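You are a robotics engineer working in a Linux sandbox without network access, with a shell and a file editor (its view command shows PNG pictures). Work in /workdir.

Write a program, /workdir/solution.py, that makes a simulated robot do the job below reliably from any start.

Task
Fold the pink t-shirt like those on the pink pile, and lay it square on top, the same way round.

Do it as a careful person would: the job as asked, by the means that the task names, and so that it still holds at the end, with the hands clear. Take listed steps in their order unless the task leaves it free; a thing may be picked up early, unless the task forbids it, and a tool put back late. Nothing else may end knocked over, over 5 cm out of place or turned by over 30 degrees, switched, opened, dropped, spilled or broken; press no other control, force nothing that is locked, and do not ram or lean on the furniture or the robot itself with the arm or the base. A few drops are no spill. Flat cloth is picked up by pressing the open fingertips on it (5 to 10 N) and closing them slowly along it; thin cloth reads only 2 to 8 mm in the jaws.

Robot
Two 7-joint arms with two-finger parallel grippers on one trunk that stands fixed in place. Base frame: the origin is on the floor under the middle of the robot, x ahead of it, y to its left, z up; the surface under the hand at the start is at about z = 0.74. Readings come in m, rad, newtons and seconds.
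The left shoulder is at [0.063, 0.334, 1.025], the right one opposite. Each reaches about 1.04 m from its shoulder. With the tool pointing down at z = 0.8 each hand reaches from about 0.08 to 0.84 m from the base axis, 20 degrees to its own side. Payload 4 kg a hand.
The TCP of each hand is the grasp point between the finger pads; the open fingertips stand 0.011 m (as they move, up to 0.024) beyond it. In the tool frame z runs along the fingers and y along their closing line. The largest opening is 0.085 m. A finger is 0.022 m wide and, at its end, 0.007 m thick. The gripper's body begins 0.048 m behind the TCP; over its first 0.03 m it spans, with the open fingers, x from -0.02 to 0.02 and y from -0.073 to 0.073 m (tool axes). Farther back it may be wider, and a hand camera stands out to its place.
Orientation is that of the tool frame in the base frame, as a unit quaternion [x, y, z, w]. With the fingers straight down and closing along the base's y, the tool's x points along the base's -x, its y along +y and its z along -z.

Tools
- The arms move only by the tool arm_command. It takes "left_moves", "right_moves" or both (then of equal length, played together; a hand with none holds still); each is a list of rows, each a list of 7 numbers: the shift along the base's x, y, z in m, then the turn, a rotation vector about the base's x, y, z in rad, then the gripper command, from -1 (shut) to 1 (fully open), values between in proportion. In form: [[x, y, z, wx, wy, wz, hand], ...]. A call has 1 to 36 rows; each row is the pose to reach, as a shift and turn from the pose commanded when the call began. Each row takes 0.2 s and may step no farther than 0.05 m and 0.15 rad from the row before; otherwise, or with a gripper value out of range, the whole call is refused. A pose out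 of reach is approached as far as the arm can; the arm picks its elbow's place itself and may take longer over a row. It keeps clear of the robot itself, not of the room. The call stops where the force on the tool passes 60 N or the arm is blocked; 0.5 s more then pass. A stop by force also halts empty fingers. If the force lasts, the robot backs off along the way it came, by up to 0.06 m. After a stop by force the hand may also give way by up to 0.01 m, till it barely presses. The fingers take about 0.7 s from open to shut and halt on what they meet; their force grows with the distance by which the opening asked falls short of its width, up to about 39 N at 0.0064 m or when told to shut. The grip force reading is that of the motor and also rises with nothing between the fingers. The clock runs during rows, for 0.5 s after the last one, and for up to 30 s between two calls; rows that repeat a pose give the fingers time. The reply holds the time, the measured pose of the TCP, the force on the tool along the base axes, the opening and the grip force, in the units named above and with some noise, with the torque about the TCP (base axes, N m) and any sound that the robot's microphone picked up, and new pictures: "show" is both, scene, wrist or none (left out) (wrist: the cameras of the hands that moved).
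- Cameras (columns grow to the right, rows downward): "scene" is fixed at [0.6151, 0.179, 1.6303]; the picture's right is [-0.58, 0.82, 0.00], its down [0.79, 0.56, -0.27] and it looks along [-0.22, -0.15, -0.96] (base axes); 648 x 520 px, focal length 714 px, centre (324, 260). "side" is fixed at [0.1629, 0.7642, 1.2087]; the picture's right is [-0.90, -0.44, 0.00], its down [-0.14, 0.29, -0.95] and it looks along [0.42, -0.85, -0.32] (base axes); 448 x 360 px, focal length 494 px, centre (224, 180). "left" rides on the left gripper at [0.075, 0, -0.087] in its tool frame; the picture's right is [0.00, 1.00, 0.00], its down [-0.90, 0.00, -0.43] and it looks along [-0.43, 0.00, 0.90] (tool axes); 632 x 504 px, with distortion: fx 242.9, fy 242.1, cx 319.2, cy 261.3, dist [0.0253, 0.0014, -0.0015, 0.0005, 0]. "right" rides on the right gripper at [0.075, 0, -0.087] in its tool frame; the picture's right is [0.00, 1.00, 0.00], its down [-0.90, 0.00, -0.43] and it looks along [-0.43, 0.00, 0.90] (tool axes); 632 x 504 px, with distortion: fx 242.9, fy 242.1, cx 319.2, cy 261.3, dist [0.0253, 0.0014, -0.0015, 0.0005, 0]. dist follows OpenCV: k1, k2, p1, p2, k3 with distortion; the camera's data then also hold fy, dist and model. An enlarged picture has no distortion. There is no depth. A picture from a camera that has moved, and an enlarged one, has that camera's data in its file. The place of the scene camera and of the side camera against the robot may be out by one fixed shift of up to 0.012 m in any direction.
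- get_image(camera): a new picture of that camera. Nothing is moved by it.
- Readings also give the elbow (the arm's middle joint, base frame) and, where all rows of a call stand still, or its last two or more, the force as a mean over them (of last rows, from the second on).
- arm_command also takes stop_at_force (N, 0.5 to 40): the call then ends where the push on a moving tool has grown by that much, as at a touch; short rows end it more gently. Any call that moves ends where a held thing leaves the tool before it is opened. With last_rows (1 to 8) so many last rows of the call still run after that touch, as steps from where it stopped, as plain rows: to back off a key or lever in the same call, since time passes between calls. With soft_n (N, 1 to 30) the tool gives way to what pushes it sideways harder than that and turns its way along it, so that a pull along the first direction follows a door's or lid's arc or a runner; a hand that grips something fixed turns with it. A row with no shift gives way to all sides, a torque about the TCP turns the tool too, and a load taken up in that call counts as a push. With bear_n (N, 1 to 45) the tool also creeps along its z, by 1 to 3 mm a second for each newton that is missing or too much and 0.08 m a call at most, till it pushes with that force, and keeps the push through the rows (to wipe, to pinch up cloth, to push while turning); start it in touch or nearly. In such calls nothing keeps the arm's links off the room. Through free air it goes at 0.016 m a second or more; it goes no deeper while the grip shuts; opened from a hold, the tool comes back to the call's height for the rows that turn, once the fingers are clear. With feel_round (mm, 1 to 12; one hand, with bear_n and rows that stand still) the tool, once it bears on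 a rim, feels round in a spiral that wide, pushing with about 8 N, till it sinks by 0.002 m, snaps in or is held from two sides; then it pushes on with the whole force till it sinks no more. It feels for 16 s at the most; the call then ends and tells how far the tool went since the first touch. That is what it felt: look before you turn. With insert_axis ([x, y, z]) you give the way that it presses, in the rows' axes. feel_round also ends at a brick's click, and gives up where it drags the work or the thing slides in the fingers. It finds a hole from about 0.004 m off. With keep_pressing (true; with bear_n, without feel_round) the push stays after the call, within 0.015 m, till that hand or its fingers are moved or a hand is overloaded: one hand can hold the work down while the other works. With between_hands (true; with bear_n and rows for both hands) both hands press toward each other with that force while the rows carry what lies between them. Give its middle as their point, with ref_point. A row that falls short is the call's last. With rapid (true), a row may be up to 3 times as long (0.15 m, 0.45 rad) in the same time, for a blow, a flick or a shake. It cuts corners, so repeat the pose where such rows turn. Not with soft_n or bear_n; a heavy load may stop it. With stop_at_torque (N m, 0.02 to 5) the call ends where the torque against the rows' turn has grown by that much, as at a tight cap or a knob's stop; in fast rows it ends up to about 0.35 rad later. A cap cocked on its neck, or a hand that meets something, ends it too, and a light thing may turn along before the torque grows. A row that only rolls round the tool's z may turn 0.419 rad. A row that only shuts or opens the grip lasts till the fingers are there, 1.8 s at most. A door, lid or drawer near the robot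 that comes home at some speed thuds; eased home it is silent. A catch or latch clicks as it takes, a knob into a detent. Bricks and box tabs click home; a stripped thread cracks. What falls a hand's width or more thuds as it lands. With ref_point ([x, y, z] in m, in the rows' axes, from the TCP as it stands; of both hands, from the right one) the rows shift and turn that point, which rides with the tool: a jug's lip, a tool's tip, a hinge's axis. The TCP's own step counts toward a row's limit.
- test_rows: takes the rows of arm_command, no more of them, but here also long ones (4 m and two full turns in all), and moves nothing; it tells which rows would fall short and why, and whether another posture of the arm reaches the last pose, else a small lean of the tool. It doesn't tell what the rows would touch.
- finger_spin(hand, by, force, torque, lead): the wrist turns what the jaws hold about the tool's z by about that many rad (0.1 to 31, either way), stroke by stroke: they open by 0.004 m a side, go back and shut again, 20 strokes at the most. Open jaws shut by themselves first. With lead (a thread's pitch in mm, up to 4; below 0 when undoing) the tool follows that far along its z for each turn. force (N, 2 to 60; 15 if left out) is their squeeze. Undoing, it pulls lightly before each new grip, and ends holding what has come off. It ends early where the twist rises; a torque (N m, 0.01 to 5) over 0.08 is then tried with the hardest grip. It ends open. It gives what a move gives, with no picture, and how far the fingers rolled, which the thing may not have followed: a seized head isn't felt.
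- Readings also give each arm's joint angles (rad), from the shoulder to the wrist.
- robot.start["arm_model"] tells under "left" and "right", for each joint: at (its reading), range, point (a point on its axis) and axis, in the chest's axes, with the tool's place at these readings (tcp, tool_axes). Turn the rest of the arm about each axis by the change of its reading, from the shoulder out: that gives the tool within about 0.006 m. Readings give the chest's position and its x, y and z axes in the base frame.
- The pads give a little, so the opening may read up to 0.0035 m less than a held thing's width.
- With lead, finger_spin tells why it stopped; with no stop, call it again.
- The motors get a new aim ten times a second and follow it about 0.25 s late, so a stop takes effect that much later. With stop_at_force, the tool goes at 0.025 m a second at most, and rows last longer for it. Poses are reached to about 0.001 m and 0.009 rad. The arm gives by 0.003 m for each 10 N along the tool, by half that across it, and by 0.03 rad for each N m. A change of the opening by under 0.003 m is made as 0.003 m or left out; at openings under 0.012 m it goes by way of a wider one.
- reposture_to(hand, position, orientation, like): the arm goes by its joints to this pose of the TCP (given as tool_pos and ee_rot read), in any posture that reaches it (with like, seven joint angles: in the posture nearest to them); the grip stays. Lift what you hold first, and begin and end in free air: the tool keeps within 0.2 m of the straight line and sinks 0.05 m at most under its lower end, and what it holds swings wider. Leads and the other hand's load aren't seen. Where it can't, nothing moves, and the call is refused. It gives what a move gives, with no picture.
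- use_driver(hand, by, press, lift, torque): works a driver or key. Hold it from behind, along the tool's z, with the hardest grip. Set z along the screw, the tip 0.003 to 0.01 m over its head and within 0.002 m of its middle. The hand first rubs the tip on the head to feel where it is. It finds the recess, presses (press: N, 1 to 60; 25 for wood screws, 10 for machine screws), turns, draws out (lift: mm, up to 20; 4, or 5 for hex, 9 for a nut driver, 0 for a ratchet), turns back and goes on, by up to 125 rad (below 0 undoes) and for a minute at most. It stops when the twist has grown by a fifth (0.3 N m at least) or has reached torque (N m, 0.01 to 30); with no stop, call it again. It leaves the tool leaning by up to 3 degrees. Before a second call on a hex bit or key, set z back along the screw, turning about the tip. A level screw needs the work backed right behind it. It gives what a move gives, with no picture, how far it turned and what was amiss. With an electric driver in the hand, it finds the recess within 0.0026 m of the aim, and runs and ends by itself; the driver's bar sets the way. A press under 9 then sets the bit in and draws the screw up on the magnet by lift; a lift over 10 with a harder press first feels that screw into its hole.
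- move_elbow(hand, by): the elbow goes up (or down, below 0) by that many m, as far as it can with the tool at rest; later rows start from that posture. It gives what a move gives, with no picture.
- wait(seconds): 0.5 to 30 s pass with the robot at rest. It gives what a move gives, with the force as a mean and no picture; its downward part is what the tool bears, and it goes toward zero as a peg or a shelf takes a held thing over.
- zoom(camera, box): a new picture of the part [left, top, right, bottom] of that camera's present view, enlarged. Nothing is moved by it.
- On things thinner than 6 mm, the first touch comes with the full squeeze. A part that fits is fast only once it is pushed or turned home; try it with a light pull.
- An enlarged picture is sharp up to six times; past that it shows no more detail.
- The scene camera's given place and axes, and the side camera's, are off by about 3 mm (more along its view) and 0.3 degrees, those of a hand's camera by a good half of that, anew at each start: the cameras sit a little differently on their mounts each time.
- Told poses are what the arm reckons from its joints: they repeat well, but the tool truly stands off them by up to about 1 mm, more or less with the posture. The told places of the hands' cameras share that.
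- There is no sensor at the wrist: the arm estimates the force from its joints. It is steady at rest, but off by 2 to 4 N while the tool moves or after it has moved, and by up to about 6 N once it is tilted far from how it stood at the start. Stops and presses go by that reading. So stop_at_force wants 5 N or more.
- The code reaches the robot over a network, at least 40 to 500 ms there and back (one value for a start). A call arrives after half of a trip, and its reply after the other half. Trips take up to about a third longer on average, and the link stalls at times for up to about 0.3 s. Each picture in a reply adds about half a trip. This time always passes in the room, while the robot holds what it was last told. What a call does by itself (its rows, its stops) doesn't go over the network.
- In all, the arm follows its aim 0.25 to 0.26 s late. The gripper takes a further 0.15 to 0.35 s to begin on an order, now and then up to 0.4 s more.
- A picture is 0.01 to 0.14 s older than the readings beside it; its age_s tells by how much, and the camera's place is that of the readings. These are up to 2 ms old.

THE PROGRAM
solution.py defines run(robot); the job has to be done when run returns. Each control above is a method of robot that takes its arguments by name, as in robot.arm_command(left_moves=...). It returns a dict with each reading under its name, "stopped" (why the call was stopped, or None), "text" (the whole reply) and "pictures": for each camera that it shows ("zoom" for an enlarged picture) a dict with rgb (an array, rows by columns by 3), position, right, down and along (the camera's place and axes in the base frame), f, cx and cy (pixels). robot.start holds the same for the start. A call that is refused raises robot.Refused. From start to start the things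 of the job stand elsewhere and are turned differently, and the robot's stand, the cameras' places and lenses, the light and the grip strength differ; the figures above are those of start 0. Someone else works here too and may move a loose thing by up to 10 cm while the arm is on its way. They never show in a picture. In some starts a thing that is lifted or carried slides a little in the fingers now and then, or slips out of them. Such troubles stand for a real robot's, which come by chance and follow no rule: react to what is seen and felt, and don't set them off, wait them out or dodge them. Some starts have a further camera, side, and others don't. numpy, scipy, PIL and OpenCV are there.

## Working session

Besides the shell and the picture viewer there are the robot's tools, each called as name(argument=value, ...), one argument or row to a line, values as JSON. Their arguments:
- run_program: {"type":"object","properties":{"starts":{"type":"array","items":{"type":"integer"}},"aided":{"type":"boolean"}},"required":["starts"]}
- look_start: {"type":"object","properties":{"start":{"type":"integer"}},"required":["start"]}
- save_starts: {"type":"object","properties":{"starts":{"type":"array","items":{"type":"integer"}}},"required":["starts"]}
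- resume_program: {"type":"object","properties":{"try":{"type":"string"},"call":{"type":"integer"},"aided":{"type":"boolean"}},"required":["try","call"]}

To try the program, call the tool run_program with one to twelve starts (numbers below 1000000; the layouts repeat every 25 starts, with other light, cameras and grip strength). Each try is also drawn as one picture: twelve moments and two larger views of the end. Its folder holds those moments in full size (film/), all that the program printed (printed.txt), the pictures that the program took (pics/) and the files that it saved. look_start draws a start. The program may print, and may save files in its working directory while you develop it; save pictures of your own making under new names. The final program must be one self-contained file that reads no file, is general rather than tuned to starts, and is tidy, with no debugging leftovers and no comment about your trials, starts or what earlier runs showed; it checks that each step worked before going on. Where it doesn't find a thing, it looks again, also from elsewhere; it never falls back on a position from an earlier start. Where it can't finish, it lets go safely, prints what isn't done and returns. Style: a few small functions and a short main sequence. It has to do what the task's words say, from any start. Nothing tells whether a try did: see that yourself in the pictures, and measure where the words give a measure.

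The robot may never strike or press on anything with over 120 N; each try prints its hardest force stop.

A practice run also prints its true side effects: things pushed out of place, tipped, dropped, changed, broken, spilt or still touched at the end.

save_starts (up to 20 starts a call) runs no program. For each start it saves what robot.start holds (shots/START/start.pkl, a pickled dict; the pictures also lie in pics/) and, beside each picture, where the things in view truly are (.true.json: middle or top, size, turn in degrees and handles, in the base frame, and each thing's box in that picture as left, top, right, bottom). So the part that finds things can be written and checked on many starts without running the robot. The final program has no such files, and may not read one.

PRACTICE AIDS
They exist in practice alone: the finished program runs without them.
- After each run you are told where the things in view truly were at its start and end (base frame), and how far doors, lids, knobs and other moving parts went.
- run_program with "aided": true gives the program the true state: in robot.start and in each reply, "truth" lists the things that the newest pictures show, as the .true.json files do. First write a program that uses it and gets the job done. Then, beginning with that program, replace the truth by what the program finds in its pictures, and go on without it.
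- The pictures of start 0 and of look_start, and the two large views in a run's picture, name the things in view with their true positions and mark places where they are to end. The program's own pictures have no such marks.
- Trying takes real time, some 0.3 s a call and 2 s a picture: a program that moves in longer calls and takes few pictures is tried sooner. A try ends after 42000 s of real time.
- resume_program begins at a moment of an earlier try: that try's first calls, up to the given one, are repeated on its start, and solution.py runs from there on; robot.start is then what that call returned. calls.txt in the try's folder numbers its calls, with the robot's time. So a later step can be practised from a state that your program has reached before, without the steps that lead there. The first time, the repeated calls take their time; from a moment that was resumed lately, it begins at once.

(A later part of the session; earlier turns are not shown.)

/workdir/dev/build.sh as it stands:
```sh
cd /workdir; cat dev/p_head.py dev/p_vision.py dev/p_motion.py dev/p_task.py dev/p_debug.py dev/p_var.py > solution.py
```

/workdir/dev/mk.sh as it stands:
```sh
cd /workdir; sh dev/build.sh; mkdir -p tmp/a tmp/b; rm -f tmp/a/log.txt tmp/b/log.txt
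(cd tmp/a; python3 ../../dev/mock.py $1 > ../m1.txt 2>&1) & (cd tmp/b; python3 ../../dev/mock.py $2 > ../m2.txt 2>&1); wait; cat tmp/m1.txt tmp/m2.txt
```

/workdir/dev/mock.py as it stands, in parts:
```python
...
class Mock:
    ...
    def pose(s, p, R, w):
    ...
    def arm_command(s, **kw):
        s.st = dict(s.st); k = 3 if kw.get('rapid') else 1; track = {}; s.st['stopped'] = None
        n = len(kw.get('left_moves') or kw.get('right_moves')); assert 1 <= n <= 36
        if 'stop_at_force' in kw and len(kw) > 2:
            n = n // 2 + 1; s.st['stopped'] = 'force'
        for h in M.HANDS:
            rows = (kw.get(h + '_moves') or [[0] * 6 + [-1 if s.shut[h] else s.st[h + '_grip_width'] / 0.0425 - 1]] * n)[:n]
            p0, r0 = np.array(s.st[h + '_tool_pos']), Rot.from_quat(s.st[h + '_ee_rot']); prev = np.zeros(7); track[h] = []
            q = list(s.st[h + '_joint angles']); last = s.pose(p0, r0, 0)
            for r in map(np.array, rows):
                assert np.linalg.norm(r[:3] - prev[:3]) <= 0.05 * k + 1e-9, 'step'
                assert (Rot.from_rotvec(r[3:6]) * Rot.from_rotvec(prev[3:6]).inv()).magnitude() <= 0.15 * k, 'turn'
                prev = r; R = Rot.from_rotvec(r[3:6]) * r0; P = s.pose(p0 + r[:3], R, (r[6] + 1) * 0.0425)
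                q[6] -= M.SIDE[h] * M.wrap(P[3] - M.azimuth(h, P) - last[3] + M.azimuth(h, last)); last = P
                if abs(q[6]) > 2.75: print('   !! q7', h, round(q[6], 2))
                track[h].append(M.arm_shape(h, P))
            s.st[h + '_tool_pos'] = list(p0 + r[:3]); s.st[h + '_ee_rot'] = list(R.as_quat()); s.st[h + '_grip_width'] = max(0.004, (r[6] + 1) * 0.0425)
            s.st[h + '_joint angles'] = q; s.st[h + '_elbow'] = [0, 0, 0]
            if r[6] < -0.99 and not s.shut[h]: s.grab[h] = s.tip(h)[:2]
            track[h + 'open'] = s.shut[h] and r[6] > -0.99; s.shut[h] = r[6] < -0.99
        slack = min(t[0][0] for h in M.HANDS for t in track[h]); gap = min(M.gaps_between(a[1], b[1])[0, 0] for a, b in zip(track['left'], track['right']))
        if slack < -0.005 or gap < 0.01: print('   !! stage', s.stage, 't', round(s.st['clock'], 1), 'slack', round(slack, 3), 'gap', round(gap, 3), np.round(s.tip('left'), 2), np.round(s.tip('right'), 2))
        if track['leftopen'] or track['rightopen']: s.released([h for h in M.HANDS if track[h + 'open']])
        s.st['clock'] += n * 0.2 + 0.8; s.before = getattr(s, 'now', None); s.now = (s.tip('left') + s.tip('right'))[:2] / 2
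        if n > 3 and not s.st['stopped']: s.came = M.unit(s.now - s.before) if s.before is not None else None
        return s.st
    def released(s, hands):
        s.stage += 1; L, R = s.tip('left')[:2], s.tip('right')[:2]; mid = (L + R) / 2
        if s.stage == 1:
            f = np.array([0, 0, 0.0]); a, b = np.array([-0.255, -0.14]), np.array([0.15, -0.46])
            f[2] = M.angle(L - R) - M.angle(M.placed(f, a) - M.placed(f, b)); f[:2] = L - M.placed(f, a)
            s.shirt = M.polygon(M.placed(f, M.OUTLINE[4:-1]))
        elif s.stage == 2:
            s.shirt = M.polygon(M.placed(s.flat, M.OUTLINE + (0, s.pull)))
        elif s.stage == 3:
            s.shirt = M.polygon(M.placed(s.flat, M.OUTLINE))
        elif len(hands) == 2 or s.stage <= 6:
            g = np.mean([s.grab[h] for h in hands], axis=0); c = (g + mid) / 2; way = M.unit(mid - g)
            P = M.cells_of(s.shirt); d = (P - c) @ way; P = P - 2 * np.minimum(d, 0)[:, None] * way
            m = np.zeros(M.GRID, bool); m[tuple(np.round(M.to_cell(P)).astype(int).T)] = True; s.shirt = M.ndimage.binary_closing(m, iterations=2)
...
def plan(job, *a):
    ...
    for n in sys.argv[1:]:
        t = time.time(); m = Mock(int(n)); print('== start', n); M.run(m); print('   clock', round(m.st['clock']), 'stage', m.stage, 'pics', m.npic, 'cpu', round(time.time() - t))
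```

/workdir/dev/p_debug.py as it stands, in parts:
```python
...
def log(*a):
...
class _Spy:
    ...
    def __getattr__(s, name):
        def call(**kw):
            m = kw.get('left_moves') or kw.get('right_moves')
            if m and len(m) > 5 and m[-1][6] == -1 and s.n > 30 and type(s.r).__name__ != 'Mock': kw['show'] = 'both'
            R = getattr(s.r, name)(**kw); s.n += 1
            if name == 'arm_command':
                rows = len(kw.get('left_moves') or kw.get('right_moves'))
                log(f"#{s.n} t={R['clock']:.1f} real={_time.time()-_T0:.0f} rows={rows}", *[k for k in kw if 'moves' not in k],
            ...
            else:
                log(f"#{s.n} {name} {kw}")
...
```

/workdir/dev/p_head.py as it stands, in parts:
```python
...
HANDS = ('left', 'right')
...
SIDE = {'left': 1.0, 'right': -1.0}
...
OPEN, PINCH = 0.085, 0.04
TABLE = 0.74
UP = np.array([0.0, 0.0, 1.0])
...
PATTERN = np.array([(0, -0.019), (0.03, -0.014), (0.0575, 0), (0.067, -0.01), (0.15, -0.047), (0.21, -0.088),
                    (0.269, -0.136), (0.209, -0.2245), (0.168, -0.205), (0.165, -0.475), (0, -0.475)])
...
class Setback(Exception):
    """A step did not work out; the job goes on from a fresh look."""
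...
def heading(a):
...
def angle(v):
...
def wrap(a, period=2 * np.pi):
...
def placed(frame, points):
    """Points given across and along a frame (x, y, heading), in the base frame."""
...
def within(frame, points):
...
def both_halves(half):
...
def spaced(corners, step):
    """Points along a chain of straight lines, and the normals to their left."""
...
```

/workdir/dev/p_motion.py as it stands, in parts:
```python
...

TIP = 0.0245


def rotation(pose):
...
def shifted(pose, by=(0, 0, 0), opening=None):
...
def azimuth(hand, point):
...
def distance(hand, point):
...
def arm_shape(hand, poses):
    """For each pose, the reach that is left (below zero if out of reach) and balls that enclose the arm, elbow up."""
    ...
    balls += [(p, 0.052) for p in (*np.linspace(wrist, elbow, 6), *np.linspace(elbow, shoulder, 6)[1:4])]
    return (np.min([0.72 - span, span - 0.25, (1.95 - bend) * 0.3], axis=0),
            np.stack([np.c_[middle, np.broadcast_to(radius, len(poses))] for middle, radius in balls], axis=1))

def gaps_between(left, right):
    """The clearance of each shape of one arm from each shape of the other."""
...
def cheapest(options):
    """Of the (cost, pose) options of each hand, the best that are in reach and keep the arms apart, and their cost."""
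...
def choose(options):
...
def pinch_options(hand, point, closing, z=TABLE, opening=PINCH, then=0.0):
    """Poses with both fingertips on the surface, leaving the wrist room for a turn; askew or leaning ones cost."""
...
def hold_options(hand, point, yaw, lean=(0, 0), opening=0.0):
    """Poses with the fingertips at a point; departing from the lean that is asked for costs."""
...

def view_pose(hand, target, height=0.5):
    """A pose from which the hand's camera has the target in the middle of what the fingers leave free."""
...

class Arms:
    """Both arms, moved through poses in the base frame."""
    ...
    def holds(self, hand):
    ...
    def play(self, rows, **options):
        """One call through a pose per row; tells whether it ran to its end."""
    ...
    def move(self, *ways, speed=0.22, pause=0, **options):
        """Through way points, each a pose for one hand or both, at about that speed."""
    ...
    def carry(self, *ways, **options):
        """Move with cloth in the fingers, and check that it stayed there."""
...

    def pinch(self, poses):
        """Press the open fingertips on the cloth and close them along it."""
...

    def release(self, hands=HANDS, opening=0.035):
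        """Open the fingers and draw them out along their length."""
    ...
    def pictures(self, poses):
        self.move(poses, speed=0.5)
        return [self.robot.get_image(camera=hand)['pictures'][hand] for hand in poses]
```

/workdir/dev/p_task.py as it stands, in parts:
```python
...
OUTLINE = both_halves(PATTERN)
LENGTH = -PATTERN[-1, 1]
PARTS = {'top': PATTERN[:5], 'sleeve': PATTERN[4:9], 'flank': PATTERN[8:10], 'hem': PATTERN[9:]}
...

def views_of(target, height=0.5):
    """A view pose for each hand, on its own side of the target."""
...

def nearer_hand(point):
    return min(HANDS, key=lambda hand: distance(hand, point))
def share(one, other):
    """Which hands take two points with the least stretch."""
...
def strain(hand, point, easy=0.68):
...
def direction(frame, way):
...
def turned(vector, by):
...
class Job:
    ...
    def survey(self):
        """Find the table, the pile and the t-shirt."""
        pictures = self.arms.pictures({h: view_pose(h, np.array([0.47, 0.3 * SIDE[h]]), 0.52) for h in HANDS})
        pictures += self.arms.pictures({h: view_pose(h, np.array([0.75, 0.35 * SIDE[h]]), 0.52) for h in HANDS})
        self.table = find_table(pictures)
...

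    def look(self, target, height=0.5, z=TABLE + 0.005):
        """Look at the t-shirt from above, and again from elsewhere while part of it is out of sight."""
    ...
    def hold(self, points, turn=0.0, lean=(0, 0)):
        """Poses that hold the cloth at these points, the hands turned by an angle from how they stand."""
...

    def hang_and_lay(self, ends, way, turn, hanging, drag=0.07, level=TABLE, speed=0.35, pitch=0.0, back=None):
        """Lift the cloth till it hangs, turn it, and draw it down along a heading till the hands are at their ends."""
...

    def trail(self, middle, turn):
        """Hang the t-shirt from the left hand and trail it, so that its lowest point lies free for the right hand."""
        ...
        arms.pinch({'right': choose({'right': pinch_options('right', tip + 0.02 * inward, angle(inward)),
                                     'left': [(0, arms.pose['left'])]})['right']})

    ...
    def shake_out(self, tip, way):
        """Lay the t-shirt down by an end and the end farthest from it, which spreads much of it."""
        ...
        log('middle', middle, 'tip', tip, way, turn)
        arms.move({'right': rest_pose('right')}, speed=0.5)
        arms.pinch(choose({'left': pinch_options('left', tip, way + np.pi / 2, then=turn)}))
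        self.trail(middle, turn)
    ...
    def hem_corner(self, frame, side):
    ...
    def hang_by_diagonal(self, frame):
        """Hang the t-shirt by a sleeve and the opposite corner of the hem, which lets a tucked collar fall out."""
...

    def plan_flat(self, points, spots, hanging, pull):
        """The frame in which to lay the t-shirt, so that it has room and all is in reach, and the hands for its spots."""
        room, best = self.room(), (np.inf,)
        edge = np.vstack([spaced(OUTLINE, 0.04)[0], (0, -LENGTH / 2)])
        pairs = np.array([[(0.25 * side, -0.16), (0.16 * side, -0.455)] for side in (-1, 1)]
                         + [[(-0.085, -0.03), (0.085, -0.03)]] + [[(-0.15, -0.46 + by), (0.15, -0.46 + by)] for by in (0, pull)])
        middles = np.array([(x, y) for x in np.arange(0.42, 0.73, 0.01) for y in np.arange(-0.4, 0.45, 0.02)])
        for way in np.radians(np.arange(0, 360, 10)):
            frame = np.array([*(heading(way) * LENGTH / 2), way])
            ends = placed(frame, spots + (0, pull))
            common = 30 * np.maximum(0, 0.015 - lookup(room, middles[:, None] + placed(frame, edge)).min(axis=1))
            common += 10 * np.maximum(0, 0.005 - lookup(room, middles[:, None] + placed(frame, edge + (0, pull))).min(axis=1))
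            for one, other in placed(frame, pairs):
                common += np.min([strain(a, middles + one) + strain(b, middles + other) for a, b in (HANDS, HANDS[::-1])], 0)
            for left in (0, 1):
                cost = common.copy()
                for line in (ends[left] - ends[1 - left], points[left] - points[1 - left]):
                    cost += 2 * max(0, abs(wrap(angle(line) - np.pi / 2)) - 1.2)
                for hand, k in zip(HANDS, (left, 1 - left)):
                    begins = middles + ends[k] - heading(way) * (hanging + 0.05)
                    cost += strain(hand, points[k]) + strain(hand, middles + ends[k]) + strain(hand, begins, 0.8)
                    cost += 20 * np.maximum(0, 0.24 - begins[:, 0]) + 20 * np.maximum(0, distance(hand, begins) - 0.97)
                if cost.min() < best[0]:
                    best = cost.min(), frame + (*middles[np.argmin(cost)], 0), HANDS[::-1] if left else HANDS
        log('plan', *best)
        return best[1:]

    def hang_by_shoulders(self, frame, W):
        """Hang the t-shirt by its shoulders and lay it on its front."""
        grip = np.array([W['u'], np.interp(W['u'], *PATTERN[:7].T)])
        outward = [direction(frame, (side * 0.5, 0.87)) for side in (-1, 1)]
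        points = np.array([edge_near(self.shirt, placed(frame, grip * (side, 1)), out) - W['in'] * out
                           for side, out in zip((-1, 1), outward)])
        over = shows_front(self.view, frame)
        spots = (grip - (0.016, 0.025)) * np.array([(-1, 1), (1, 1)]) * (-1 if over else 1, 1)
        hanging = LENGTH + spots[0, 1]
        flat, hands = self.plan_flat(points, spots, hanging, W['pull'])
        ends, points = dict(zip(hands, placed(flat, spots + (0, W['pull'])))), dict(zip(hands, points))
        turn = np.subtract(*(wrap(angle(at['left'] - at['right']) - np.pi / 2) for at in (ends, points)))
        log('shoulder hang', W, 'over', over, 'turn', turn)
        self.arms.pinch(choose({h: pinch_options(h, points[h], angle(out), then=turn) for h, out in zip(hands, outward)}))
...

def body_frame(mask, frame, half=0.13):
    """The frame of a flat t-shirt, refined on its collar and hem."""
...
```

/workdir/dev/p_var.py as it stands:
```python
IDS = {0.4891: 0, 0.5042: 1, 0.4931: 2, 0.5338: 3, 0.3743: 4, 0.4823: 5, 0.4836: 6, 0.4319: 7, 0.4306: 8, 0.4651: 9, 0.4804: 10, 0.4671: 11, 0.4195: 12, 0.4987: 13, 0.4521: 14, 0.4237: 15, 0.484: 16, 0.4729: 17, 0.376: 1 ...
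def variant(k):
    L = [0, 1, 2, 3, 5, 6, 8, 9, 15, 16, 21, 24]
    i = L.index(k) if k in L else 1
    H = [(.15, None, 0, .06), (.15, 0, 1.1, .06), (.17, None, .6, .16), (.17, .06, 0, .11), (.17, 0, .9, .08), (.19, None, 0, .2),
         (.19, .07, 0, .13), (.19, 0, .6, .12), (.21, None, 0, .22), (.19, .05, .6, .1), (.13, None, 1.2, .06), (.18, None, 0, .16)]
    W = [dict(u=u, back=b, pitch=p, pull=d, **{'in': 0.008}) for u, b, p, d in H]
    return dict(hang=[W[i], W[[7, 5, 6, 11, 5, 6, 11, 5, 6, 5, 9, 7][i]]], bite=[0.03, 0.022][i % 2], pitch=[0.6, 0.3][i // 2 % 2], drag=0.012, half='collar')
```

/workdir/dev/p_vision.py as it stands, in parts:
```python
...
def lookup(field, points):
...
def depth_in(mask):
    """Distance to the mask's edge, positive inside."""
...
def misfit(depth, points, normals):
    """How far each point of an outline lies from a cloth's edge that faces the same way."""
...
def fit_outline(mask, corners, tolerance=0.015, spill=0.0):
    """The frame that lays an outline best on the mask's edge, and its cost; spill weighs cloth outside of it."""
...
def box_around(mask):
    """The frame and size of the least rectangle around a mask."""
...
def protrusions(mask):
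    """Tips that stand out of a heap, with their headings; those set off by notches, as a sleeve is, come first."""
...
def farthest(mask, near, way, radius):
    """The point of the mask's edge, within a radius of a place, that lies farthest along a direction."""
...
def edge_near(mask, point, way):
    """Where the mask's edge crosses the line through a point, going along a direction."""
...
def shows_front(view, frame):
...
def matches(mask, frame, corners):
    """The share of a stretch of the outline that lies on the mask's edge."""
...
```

View /workdir/tmp/a.png

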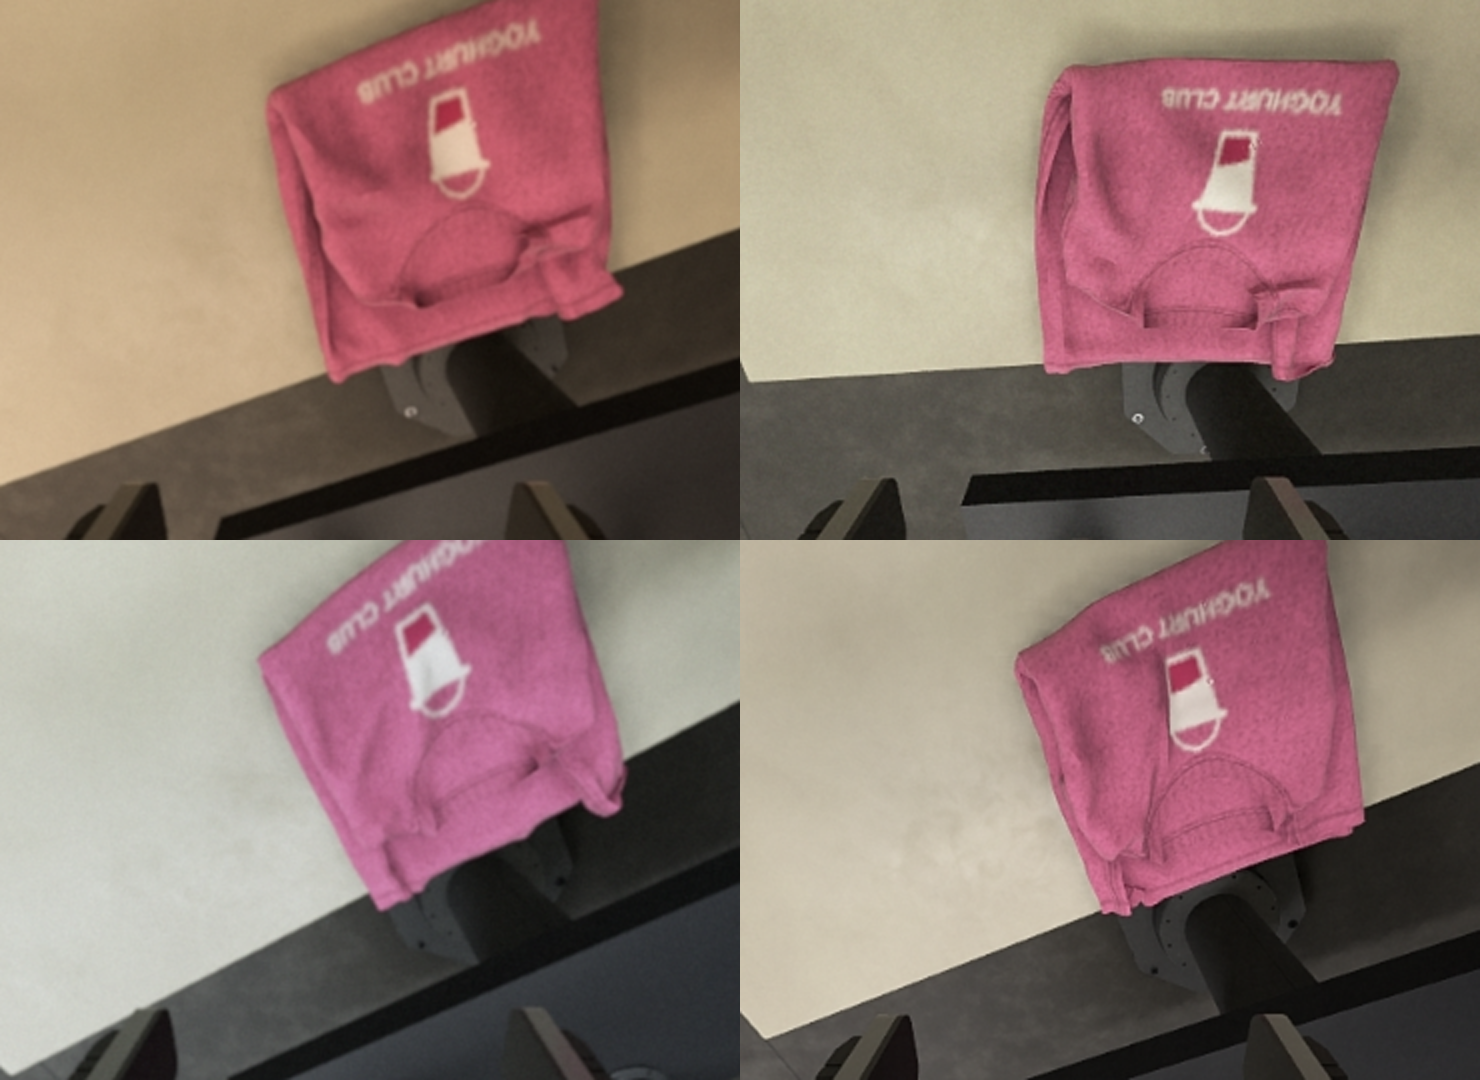

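```bash
cd /workdir && cp dev/p_task.py dev/old_task_008.py && cp dev/p_motion.py dev/old_motion_008.py && python3 - <<'E'
s=open('dev/p_motion.py').read()
s=s.replace("(1.95 - bend) * 0.3], axis=0)","(1.95 - bend) * 0.3, (1.42 - rise) * 0.2], axis=0)")
a=s.index("def view_pose("); b=s.index("class Arms")
s=s[:a]+'''def view_pose(hand, target, height=0.4, yaw=None):
    """A pose from which the hand's camera has the target in the middle of what the fingers leave free."""
    out = heading(azimuth(hand, target))
    yaw = angle(out) if yaw is None else yaw
    return choose({hand: [(abs(lean), np.array([*(target[:2] - out * height * np.tan(lean)), TABLE + height, yaw,
                                                *(lean * out), OPEN])) for lean in np.arange(-0.4, 1, 0.05)]})[hand]


def rest_pose(hand):
    return np.array([0.42, 0.62 * SIDE[hand], 1.08, 0.6 * SIDE[hand], 0, 0, OPEN])


'''+s[b:]
a=s.index("    def pinch(self"); b=s.index("    def release(")
s=s[:a]+'''    def go(self, poses):
        """Take empty hands to poses in free air, and lift an elbow that has swung aside."""
        for _ in range(2):
            self.move(poses, speed=0.5)
            for hand in poses:
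                off = arm_shape(hand, self.pose[hand])[1][0, ELBOW, :3] - self.reply[hand + '_elbow']
                if np.linalg.norm(off) > 0.13 and off[2] > 0.02:
                    self.reply = self.robot.move_elbow(hand=hand, by=off[2] + 0.02)
                    log('   elbow', hand, off, arm_shape(hand, self.pose[hand])[1][0, ELBOW, :3] - self.reply[hand + '_elbow'], self.reply['clock'])
            if all(np.linalg.norm((self.pose[hand] - pose)[:3]) < 0.02 for hand, pose in poses.items()):
                return
        raise Setback('a hand did not get where it was sent')

    def pinch(self, poses, inward=(0, 0)):
        """Press the open fingertips on the cloth and close them along it, farther in where they get nothing."""
        self.go({hand: shifted(pose, 0.08 * UP) for hand, pose in poses.items()})
        for _ in range(3):
            if not self.move(*({hand: shifted(pose, height * UP) for hand, pose in poses.items()}
                               for height in (0.03, 0.006))):
                raise Setback('a hand met something on its way down')
            self.play({hand: [self.pose[hand]] * 2 + [shifted(self.pose[hand], opening=0)] for hand in poses}, bear_n=7)
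            poses = {hand: pose for hand, pose in poses.items() if not self.holds(hand)}
            if not poses:
                return
            self.move({hand: shifted(pose, 0.03 * UP) for hand, pose in poses.items()})
            poses = {hand: shifted(pose, (*(0.012 * np.array(inward)), 0)) for hand, pose in poses.items()}
        raise Setback('the fingers closed on nothing')

'''+s[b:]
s=s.replace("        self.move(poses, speed=0.5)\n        return [self.robot","        self.go(poses)\n        return [self.robot")
s=s.replace("TIP = 0.0245\n","TIP = 0.0245\nELBOW = 13\n")
open('dev/p_motion.py','w').write(s)

s=open('dev/p_task.py').read()
a=s.index("def views_of("); b=s.index("def nearer_hand")
s=s[:a]+'''def views_of(target, height=0.36):
    """A view pose for each hand, on its own side of the target and with its camera toward the other."""
    for apart in np.arange(0.18, 0.5, 0.04):
        poses = {hand: view_pose(hand, target + (0, SIDE[hand] * apart), height, -SIDE[hand] * np.pi / 2)
                 for hand in HANDS}
        if gaps_between(*(arm_shape(hand, pose)[1] for hand, pose in poses.items()))[0, 0] > 0.06:
            break
    return poses


'''+s[b:]
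s=s.replace("def look(self, target, height=0.5,","def look(self, target, height=0.36,")
s=s.replace("np.array([0.47, 0.3 * SIDE[h]]), 0.52)","np.array([0.5, 0.3 * SIDE[h]]), 0.48)").replace("np.array([0.75, 0.35 * SIDE[h]]), 0.52)","np.array([0.78, 0.35 * SIDE[h]]), 0.45)")
a=s.index("    def hang_and_lay("); b=s.index("    def trail(")
s=s[:a]+'''    def hang_and_lay(self, ends, way, turn, hanging, drag=0.07, level=TABLE, speed=0.35, pitch=0.0):
        """Lift the cloth till it hangs, turn it, and draw it down along a heading till the hands are at their ends."""
        arms = self.arms
        now, final = np.mean([arms.pose[hand][:3] for hand in ends], axis=0), np.mean(list(ends.values()), axis=0)
        begin, top = final - heading(way) * (hanging + drag), level + hanging + 0.03

        def at(middle, z, part=1.0, lean=pitch):
            return self.hold({hand: np.array([*(middle + turned(end - final, turn * (part - 1))), z])
                              for hand, end in ends.items()}, turn * part, lean * heading(way + turn * (part - 1)))

        if len(ends) == 1:
            rising = [at(now[:2], top, 0)] + [at(now[:2] + (begin - now[:2]) * part, top + 0.02, part) for part in (0.25, 0.5, 0.75, 1)]
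        else:
            rising = [at(now[:2] + (begin - now[:2]) * part ** 2, now[2] + (top + 0.03 - now[2]) * min(1, 1.4 * part), part)
                      for part in (0.3, 0.65, 1)]
        laying = [at(begin + (final - begin) * part, level + (top - level) * height + 0.012, 1, min(pitch, most))
                  for part, height, most in ((0.25, 0.76, 2), (0.6, 0.36, 0.8), (0.9, 0.04, 0.3), (1, 0, 0.2))]
        arms.carry(*rising, speed=speed, pause=1)
        arms.carry(*laying)
        arms.release(ends)

'''+s[b:]
s=s.replace("""'left': [(0, arms.pose['left'])]})['right']})""","""'left': [(0, arms.pose['left'])]})['right']}, inward)""")
s=s.replace("way + np.pi / 2, then=turn)}))","way + np.pi / 2, then=turn)}), -heading(way))")
a=s.index("    def plan_flat(");
s=s[:a]+'''    def plan_flat(self, points, spots, hanging, pull):
        """The frame in which to lay the t-shirt, so that it has room and all is in reach, and the hands for its spots."""
        room, best = self.room(), (np.inf,)
        edge = np.vstack([spaced(OUTLINE, 0.04)[0], (0, -LENGTH / 2)])
        pairs = np.array([[(0.25 * side, -0.16), (0.16 * side, -0.455)] for side in (-1, 1)]
                         + [[(-0.085, -0.03), (0.085, -0.03)], [(-0.15, -0.46), (0.15, -0.46)]])
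        middles = np.array([(x, y) for x in np.arange(0.42, 0.73, 0.01) for y in np.arange(-0.4, 0.45, 0.02)])
        for way in np.radians(np.arange(-30, 31, 10)):
            frame = np.array([*(heading(way) * LENGTH / 2), way])
            ends = placed(frame, spots + (0, pull))
            common = 30 * np.maximum(0, 0.035 - lookup(room, middles[:, None] + placed(frame, edge)).min(axis=1))
            common += 10 * np.maximum(0, 0.005 - lookup(room, middles[:, None] + placed(frame, edge + (0, pull))).min(axis=1))
            for one, other in placed(frame, pairs):
                common += np.min([strain(a, middles + one) + strain(b, middles + other) for a, b in (HANDS, HANDS[::-1])], 0)
            for left in (0, 1):
                cost = common.copy()
                for line in (ends[left] - ends[1 - left], points[left] - points[1 - left]):
                    cost += 2 * max(0, abs(wrap(angle(line) - np.pi / 2)) - 1.2)
                for hand, k in zip(HANDS, (left, 1 - left)):
                    begins = middles + ends[k] - heading(way) * (hanging + 0.05)
                    cost += strain(hand, points[k]) + strain(hand, middles + ends[k]) + strain(hand, begins, 0.8)
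                    cost += 20 * np.maximum(0, 0.24 - begins[:, 0]) + 20 * np.maximum(0, distance(hand, begins) - 0.97)
                if cost.min() < best[0]:
                    best = cost.min(), frame + (*middles[np.argmin(cost)], 0), HANDS[::-1] if left else HANDS
        log('plan', *best)
        return best[1:]

    def hang_by_shoulders(self, frame):
        """Hang the t-shirt by its shoulders and lay it on its front."""
        grip, pull = np.array([V['u'], np.interp(V['u'], *PATTERN[:7].T)]), V['pull']
        outward = [direction(frame, (side * 0.5, 0.87)) for side in (-1, 1)]
        points = np.array([edge_near(self.shirt, placed(frame, grip * (side, 1)), out) - 0.008 * out
                           for side, out in zip((-1, 1), outward)])
        over = shows_front(self.view, frame)
        spots = (grip - (0.016, 0.005)) * np.array([(-1, 1), (1, 1)]) * (-1 if over else 1, 1)
        hanging = LENGTH + spots[0, 1] - 0.02
        flat, hands = self.plan_flat(points, spots, hanging, pull)
        ends, points = dict(zip(hands, placed(flat, spots + (0, pull)))), dict(zip(hands, points))
        turn = np.subtract(*(wrap(angle(at['left'] - at['right']) - np.pi / 2) for at in (ends, points)))
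        log('shoulder hang', 'over', over, 'turn', turn)
        self.arms.pinch(choose({h: pinch_options(h, points[h], angle(out), then=turn) for h, out in zip(hands, outward)}),
                        -heading(frame[2]))
        self.hang_and_lay(ends, flat[2], turn, hanging, 0.05)
        self.look(placed(flat, (0, pull - LENGTH / 2)))
        return flat

    def pull_hem(self, laid, flat):
        """Drag the t-shirt by its hem, which unrolls what is tucked under at the collar."""
        points = np.array([self.hem_corner(laid, side) for side in (-1, 1)])
        along = heading(flat[2])
        pull = max(0.04, (points.mean(axis=0) - placed(flat, (0, 0.017 - LENGTH))) @ along - 0.008)
        log('hem', within(laid, points), pull)
        hands = share(*points)
        self.arms.pinch(choose({h: pinch_options(h, point, flat[2]) for h, point in zip(hands, points)}), along)
        self.arms.carry(*(self.hold({h: np.array([*(point - by * along), TABLE + z]) for h, point in zip(hands, points)})
                          for by, z in ((0.02, 0.02), (pull - 0.015, 0.02), (pull, 0.012))), speed=0.12)
        self.arms.release()
        self.look(placed(flat, (0, -LENGTH / 2)))

    def state(self):
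        frame, error = fit_outline(self.shirt, OUTLINE, spill=1.0)
        parts = [np.array([matches(self.shirt, frame, (part * (side, 1))[::side]) for side in (-1, 1)]) for part in PARTS.values()]
        log('state', frame, error, *parts, shows_front(self.view, frame))
        return frame, parts

    def spread(self):
        """Hang and lay the t-shirt, each time by the best ends that show, till it lies flat on its front."""
        for _ in range(5):
            frame, (top, sleeve, flank, hem) = self.state()
            if min(*top, *hem) > 0.7 and min(flank) > 0.5 and not shows_front(self.view, frame):
                return frame
            if min(top) > 0.7:
                flat = self.hang_by_shoulders(frame)
                frame, (top, sleeve, flank, hem) = self.state()
                if min(hem) > 0.6 and V['pull']:
                    self.pull_hem(frame, flat)
            elif min(hem) > 0.8 and min(flank) > 0.5 and min(sleeve) > 0.15:
                self.hang_by_diagonal(frame)
            else:
                room = self.room()
                tips = sorted(protrusions(self.shirt), key=lambda found: lookup(room, found[0][None])[0] < 0.025)
                tip, way = tips[0]
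                self.shake_out(tip - 0.016 * heading(way), way)
        raise Setback('the t-shirt would not lie flat')

    def fold(self, edges, crease, way, bite, arc, land, pitch):
        """Take two points of an edge over the crease, a line through a point square to the direction of the fold."""
        def path(grips):
            ways, cost = [], 0
            for part, height in ((0.15, 0.65), (0.5, 1), (0.8, 0.75), (1, 0)):
                options = {}
                for hand, grip in grips.items():
                    held = grip[:2] + way * PINCH / 2 * abs(np.sin(grip[3] - angle(way)))
                    free = (crease - held) @ way
                    spot = grip[:2] + (held + 2 * free * way - grip[:2]) * part
                    options[hand] = hold_options(hand, [*spot, TABLE + land + height * max(0, min(arc, 0.75 * free) - land)],
                                                 grip[3], -way * pitch * part)
                poses, more = cheapest(options)
                ways, cost = ways + [poses], cost + more / 4
            return ways, cost

        plans = [cheapest({h: pinch_options(h, p + (bite - PINCH / 2) * way, angle(way)) for h, p in zip(hands, edges)})
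                 for hands in (HANDS, HANDS[::-1])]
        grips = min(plans, key=lambda plan: plan[1] + path(plan[0])[1])[0]
        self.arms.pinch(grips, way)
        ways = path(self.arms.pose)[0]
        log('fold', *self.arms.pose.values(), *ways[-1].values())
        self.arms.carry(*ways, speed=0.15)
        self.arms.release()

    def fold_side(self, frame, side, width):
        out = placed(frame, (side, 0)) - frame[:2]
        along = heading(frame[2])
        cuff = farthest(self.shirt, placed(frame, (side * 0.25, -0.16)), out, 0.13)
        sleeve = edge_near(self.shirt, cuff - 0.025 * along, out)
        hem = edge_near(self.shirt, placed(frame, (side * 0.125, -LENGTH)), -along)
        corner = edge_near(self.shirt, hem + 0.04 * out + 0.025 * along, out)
        log('side', side, within(frame, [cuff, sleeve, hem, corner]))
        self.fold([sleeve, corner], placed(frame, (side * width, 0)), -out, 0.024, V['side_arc'], 0.018, 0.6)
        self.look(placed(frame, (0, -LENGTH / 2)))

    def fold_half(self, frame):
        along = heading(frame[2])
        edges = [edge_near(self.shirt, placed(frame, (side * 0.08, -0.02)), along) for side in (-1, 1)]
        self.fold(edges, placed(frame, (0, -LENGTH / 2 - 0.002)), -along, V['bite'], V['arc'], 0.028, 0.5)
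        self.look(placed(frame, (0, -0.75 * LENGTH)), 0.3, TABLE + 0.015)

    def slide(self, hand, out, end, final, level):
        arms = self.arms
        spot, way, turn, ways = arms.pose[hand][:2], angle(out), 0.0, []
        while (end - spot) @ heading(final) > 0.02 or abs(turn) < 2:
            aim = end + heading(final) * (min((spot - end) @ heading(final), -0.35 if abs(turn) < 1.5 else 0) + 0.09)
            error = angle(aim - spot) - way - turn
            turn += np.clip(wrap(error + 1) - 1 if abs(turn) < 2 else wrap(error), -0.25, 0.25)
            spot = spot + 0.025 * heading(way + turn)
            near = np.clip((0.26 - np.linalg.norm(spot - self.pile[:2])) / 0.1 + 1, 0, 1)
            z = TABLE + 0.03 + near * (level - TABLE - 0.03 + V['clear'] * np.clip((end - spot) @ heading(final) / 0.15, 0, 1) ** (abs(turn) > 2))
            ways.append(self.hold({hand: np.array([*spot, z + 0.012])}, turn))
            if len(ways) > 80:
                raise Setback('no way')
        log('slide', np.array([w[hand][:4] for w in ways[::3]]))
        ways.append(self.hold({hand: np.array([*end, level + 0.012])}, turn + wrap(final - way - turn)))
        arms.carry(*ways)
        arms.release([hand])

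    def stack(self, way):
        """Hang the folded t-shirt by an edge and lay it on the pile."""
        packet, size = box_around(self.shirt)
        quarters = np.round(wrap(way - packet[2]) / (np.pi / 2))
        packet[2], size = packet[2] + quarters * np.pi / 2, size[::-1] if quarters % 2 else size
        log('packet', packet, size)
        lead, hand = np.array(V['lead'], float), 'right'
        out, depth = direction(packet, lead), np.abs(lead) @ size
        edge = edge_near(self.shirt, placed(packet, lead * size / 2), out)
        final = angle(direction(self.pile, lead))
        turn = wrap(final - angle(out) + np.pi) - np.pi
        inside = 0.03 if lead[1] > 0 else 0.012
        end = placed(self.pile, within(packet, edge) - (inside + 0.005) * lead)
        self.arms.go({'left': rest_pose('left')})
        self.arms.pinch(choose({hand: pinch_options(hand, edge - inside * out, angle(out),
                                                    then=turn - azimuth(hand, end) + azimuth(hand, edge))}), -out)
        if V['clear'] is None:
            self.hang_and_lay({hand: end}, final, turn, depth - inside, 0.04, self.pile[3] + 0.008, 0.22, V['pitch'])
        else:
            self.slide(hand, out, end, final, self.pile[3] + 0.008)
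        self.arms.pictures({hand: view_pose(hand, self.pile[:2], 0.33)})


def body_frame(mask, frame, half=0.13):
    """The frame of a flat t-shirt, refined on its collar and hem."""
    depth = depth_in(mask)
    parts = [spaced(both_halves(PATTERN[:4]), 0.006), spaced(np.array([(half, -LENGTH), (-half, -LENGTH)]), 0.012)]
    points, normals = (np.vstack(p) for p in zip(*parts))
    return optimize.minimize(
        lambda f: np.minimum(misfit(depth, placed(f, points), placed(f, normals) - f[:2]), 0.02).mean(), frame,
        method='Nelder-Mead', options={'initial_simplex': frame + np.vstack([np.zeros(3), np.diag([0.01, 0.01, 0.03])])}).x


def refined(mask, frame, corners):
    """A frame fitted anew, near where it was, to lay an outline on the mask's edge."""
    depth, (points, normals) = depth_in(mask), spaced(corners, 0.006)
    return optimize.minimize(
        lambda f: np.minimum(misfit(depth, placed(f, points), placed(f, normals) - f[:2]), 0.02).mean(), frame,
        method='Nelder-Mead', options={'initial_simplex': frame + np.vstack([np.zeros(3), np.diag([0.01, 0.01, 0.03])])}).x


def outline(left, right):
    """The t-shirt's outline with its sides folded in to these widths."""
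    return np.c_[np.clip(OUTLINE[:, 0], -left, right), OUTLINE[:, 1]]


def run(robot):
    job = Job(robot)
    try:
        job.survey()
        frame = job.spread()
        job.fold_side(frame, 1, 0.102)
        frame = refined(job.shirt, frame, outline(1, 0.104))
        log('frame', frame)
        job.fold_side(frame, -1, 0.102)
        frame = refined(job.shirt, frame, outline(0.104, 0.104))
        log('frame', frame, box_around(job.shirt))
        job.fold_half(frame)
        job.stack(frame[2] + np.pi)
    except Setback as setback:
        print('not done:', setback)
'''
a=s.index("def body_frame"); b=s.index("def refined")
s=s[:a]+s[b:]
s=s.replace('''    return np.c_[np.clip(OUTLINE[:, 0], -left, right), OUTLINE[:, 1]]''','''    halves = [PATTERN if width > 0.2 else np.vstack([PATTERN[:4], (width, np.interp(width, *PATTERN[:7].T)),
                                                     (width, -LENGTH), PATTERN[-1]]) for width in (left, right)]
    return np.vstack([halves[0][::-1] * (-1, 1), halves[1]])''')
s=s.replace("arms.move({'right': rest_pose('right')}, speed=0.5)","arms.go({'right': rest_pose('right')})")
open('dev/p_task.py','w').write(s)
v=open('dev/p_var.py').read().split('\n')[0]
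v+='''
def variant(k):
    L = [0, 1, 2, 4, 5, 6, 10, 12, 15, 16, 21, 24]
    i = L.index(k) if k in L else 1
    F, S, C = (0, -1), (1, 0), (0, 1)
    lead, clear, pitch = [(F, None, 0), (C, None, 1.2), (S, 0.02, 0), (F, 0.03, 0), (F, 0.07, 0), (C, None, 0), (S, 0.06, 0), (S, None, 0), (S, None, 1.1), (F, 0.02, 0), (S, 0.04, 0), (F, None, 0.5)][i]
    return dict(u=[0.185, 0.175, 0.195][i % 3], pull=[0.12, 0.12, 0.0, 0.08][i % 4], side_arc=[0.12, 0.06][i // 6], bite=[0.036, 0.028][i // 2 % 2], arc=[0.055, 0.09, 0.04][i // 4], lead=lead, clear=clear, pitch=pitch)
'''
open('dev/p_var.py','w').write(v)
d=open('dev/p_debug.py').read()
d=d.replace("""            if m and len(m) > 5 and m[-1][6] == -1 and s.n > 30 and type(s.r).__name__ != 'Mock': kw['show'] = 'both'\n""","")
open('dev/p_debug.py','w').write(d)
m=open('dev/mock.py').read()
m=m.replace("s.st[h + '_elbow'] = [0, 0, 0]","s.st[h + '_elbow'] = track[h][-1][1][0, M.ELBOW, :3]")
m=m.replace("""        elif s.stage == 3:
            s.shirt""","""            s.stage += not s.pull
        elif s.stage == 3:
            s.shirt""").replace("or s.stage <= 6:","or s.stage <= 6:")
m=m.replace("print('   clock'","print('   pile err', np.round(m.pile[:2] - m.tip('right')[:2], 2), 'clock'")
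open('dev/mock.py','w').write(m)
E
sh dev/mk.sh "0 1 2 4 5 6" "10 12 15 16 21 24"; grep -h "^plan\|^pile\|^slide" tmp/a/log.txt tmp/b/log.txt | cut -c1-420
```

```text
== start 0
   pile err [-0. -0.] clock 125 stage 7 pics 22 cpu 10
== start 1
   !! stage 5 t 94.8 slack 0.018 gap -0.013 [0.39 0.07 0.77] [ 0.39 -0.07  0.77]
   !! stage 5 t 99.2 slack 0.029 gap -0.013 [0.39 0.07 0.77] [ 0.39 -0.07  0.77]
   pile err [-0.02  0.  ] clock 128 stage 7 pics 22 cpu 10
== start 2
   !! stage 1 t 42.4 slack -0.008 gap 0.146 [0.34 0.26 1.17] [ 0.34 -0.1   1.17]
   !! stage 1 t 45.4 slack -0.006 gap 0.149 [0.76 0.26 0.75] [ 0.76 -0.1   0.75]
   pile err [0. 0.] clock 119 stage 7 pics 20 cpu 10
== start 4
   !! stage 0 t 6.6 slack -0.026 gap 0.173 [ 0.42 -0.31  1.14] [ 0.42 -0.62  1.08]
   pile err [ 0.04 -0.03] clock 129 stage 7 pics 22 cpu 10
== start 5
   !! q7 right -2.86
   !! q7 right -2.86
   !! q7 right -2.86
   !! q7 right -2.86
   !! q7 right -2.79
   pile err [ 0. -0.] clock 129 stage 7 pics 22 cpu 10
== start 6
   !! stage 6 t 102.6 slack -0.01 gap 0.055 [0.42 0.18 1.04] [ 0.42 -0.18  1.04]
   !! stage 6 t 106.2 slack -0.007 gap 0.192 [0.42 0.62 1.08] [ 0.42 -0.18  1.04]
   pile err [ 0. -0.] clock 128 stage 7 pics 22 cpu 11
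== start 10
   !! stage 1 t 42.0 slack -0.027 gap 0.139 [0.29 0.33 1.18] [ 0.29 -0.01  1.18]
   !! stage 1 t 45.2 slack -0.014 gap 0.138 [0.72 0.33 0.75] [ 0.72 -0.01  0.75]
   pile err [ 0. -0.] clock 117 stage 7 pics 20 cpu 10
== start 12
   !! stage 0 t 0.0 slack -0.008 gap 0.253 [0.48 0.3  1.22] [ 0.48 -0.3   1.22]
   !! stage 1 t 42.2 slack -0.016 gap 0.121 [0.33 0.36 1.19] [0.33 0.04 1.19]
   !! stage 1 t 45.4 slack -0.009 gap 0.118 [0.77 0.36 0.75] [0.77 0.04 0.75]
   !! stage 4 t 80.2 slack 0.017 gap -0.055 [0.6  0.45 0.82] [0.32 0.36 0.83]
   !! stage 4 t 85.8 slack 0.031 gap -0.027 [0.6  0.17 0.76] [0.31 0.26 0.76]
   pile err [0. 0.] clock 131 stage 7 pics 22 cpu 10
== start 15
   pile err [ 0. -0.] clock 130 stage 7 pics 22 cpu 10
== start 16
   pile err [ 0. -0.] clock 128 stage 7 pics 22 cpu 10
== start 21
   !! stage 0 t 6.8 slack -0.035 gap 0.127 [ 0.35 -0.28  1.14] [ 0.42 -0.62  1.08]
   !! stage 1 t 43.6 slack -0.009 gap 0.117 [ 0.24 -0.06  1.19] [ 0.35 -0.36  1.19]
   !! stage 1 t 46.8 slack -0.008 gap 0.116 [0.65 0.09 0.75] [ 0.76 -0.21  0.75]
   !! stage 3 t 54.8 slack 0.023 gap -0.054 [ 0.41 -0.34  0.83] [ 0.71 -0.33  0.82]
   !! stage 3 t 57.8 slack 0.02 gap 0.002 [ 0.41 -0.34  0.75] [ 0.71 -0.33  0.75]
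   !! stage 3 t 60.6 slack 0.03 gap -0.026 [ 0.38 -0.25  0.76] [ 0.61 -0.07  0.76]
   !! stage 4 t 67.0 slack 0.027 gap -0.007 [0.55 0.06 1.1 ] [ 0.55 -0.3   1.1 ]
   pile err [ 0. -0.] clock 125 stage 7 pics 20 cpu 9
== start 24
   pile err [ 0. -0.] clock 126 stage 7 pics 22 cpu 10
pile [0.54, -0.286, -0.087, 0.782] table [0.33, -0.554] [1.132, 0.748]
plan 0.902999997138977 [0.838, 0.12, 0.0] ('left', 'right')
pile [0.429, -0.408, 0.367, 0.78] table [0.302, -0.656] [1.104, 0.644]
plan 0.5680000185966492 [0.818, 0.0, 0.0] ('left', 'right')
pile [0.613, -0.384, 0.369, 0.78] table [0.334, -0.706] [1.138, 0.596]
plan 0.39100000262260437 [0.848, 0.08, 0.0] ('left', 'right')
slide [[0.501, 0.203, 0.782, 2.892], [0.551, 0.257, 0.782, 2.142], [0.625, 0.262, 0.782, 1.392], [0.682, 0.216, 0.782, 0.642], [0.692, 0.143, 0.782, -0.108], [0.651, 0.082, 0.782, -0.824], [0.6, 0.027, 0.782, -0.685], [0.562, -0.037, 0.786, -0.448], [0.545, -0.11, 0.812, -0.115], [0.551, -0.185, 0.82, 0.157], [0.57, -0.257, 0.82, 0.286], [0.593, -0.328, 0.82, 0.338], [0.619, -0.399, 0.811, 0.357], [0.646, -0.469, 0.8
pile [0.616, -0.763, 0.175, 0.78] table [0.334, -1.1] [1.138, 0.146]
plan 0.8379999995231628 [0.848, -0.16, 0.0] ('left', 'right')
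slide [[0.625, -0.166, 0.782, 1.321], [0.679, -0.216, 0.782, 0.571], [0.695, -0.289, 0.782, 0.169], [0.708, -0.363, 0.782, 0.169], [0.72, -0.437, 0.79, 0.169], [0.733, -0.511, 0.821, 0.169], [0.746, -0.585, 0.83, 0.169], [0.758, -0.659, 0.83, 0.169], [0.771, -0.733, 0.83, 0.169], [0.765, -0.806, 0.83, -0.331], [0.711, -0.856, 0.83, -1.081], [0.637, -0.855, 0.821, -1.831], [0.571, -0.819, 0.81, -1.998]]
pile [0.653, -0.251, -0.207, 0.78] table [0.332, -0.654] [1.136, 0.646]
plan 1.2109999656677246 [0.838, 0.16, 0.0] ('left', 'right')
slide [[0.615, 0.156, 0.782, 1.321], [0.669, 0.106, 0.784, 0.571], [0.694, 0.036, 0.844, 0.343], [0.719, -0.035, 0.87, 0.343], [0.745, -0.106, 0.87, 0.343], [0.77, -0.176, 0.87, 0.343], [0.795, -0.247, 0.87, 0.343], [0.814, -0.319, 0.87, 0.093], [0.785, -0.386, 0.87, -0.657], [0.718, -0.416, 0.87, -1.407], [0.648, -0.391, 0.859, -2.157], [0.608, -0.329, 0.834, -2.491], [0.559, -0.273, 0.806, -2.312]]
pile [0.53, -0.4, -0.262, 0.78] table [0.264, -0.654] [1.066, 0.646]
plan 0.20200000703334808 [0.778, 0.0, 0.0] ('left', 'right')
pile [0.448, -0.21, 0.245, 0.78] table [0.226, -0.606] [1.03, 0.696]
plan 0.4779999852180481 [0.798, 0.16, 0.0] ('left', 'right')
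slide [[0.451, 0.284, 0.782, 2.892], [0.501, 0.338, 0.782, 2.142], [0.575, 0.343, 0.782, 1.392], [0.632, 0.297, 0.782, 0.642], [0.642, 0.224, 0.782, -0.108], [0.6, 0.164, 0.782, -0.858], [0.54, 0.119, 0.796, -0.886], [0.488, 0.065, 0.846, -0.703], [0.451, 0.0, 0.86, -0.407], [0.437, -0.073, 0.86, -0.081], [0.442, -0.148, 0.86, 0.113], [0.455, -0.222, 0.833, 0.195], [0.471, -0.295, 0.803, 0.226]]
pile [0.539, -0.204, -0.487, 0.78] table [0.228, -0.552] [1.032, 0.75]
plan 0.5260000228881836 [0.758, 0.2, 0.0] ('left', 'right')
pile [0.57, -0.341, -0.519, 0.78] table [0.332, -0.66] [1.136, 0.64]
plan 0.781000018119812 [0.848, 0.04, 0.0] ('left', 'right')
pile [0.533, -0.358, 0.366, 0.78] table [0.282, -0.66] [1.084, 0.64]
plan 0.4410000145435333 [0.798, 0.1, 0.0] ('left', 'right')
slide [[0.579, 0.094, 0.782, 1.321], [0.633, 0.044, 0.782, 0.571], [0.646, -0.03, 0.787, 0.113], [0.655, -0.104, 0.812, 0.113], [0.663, -0.179, 0.82, 0.113], [0.672, -0.253, 0.82, 0.113], [0.674, -0.328, 0.82, -0.137], [0.63, -0.387, 0.82, -0.887], [0.558, -0.4, 0.815, -1.637], [0.484, -0.398, 0.806, -1.499]]
pile [0.4, -0.796, 0.159, 0.78] table [0.198, -1.1] [0.856, 0.198]
plan 0.17900000512599945 [0.773, -0.039, 0.349] ('left', 'right')
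slide [[0.393, -0.046, 0.782, 0.602], [0.327, -0.013, 0.782, 1.352], [0.256, -0.033, 0.782, 2.102], [0.219, -0.096, 0.782, 2.852], [0.234, -0.168, 0.782, 3.27], [0.279, -0.228, 0.782, 2.957], [0.308, -0.297, 0.782, 2.651], [0.327, -0.369, 0.782, 2.367], [0.342, -0.443, 0.783, 2.128], [0.355, -0.517, 0.827, 1.94], [0.367, -0.591, 0.84, 1.798], [0.379, -0.665, 0.84, 1.691], [0.391, -0.739, 0.84, 1.61], [0.403, -0.813, 
pile [0.556, -0.338, 0.0, 0.78] table [0.378, -0.712] [1.138, 0.59]
plan 1.031000018119812 [0.888, 0.06, 0.0] ('left', 'right')
```

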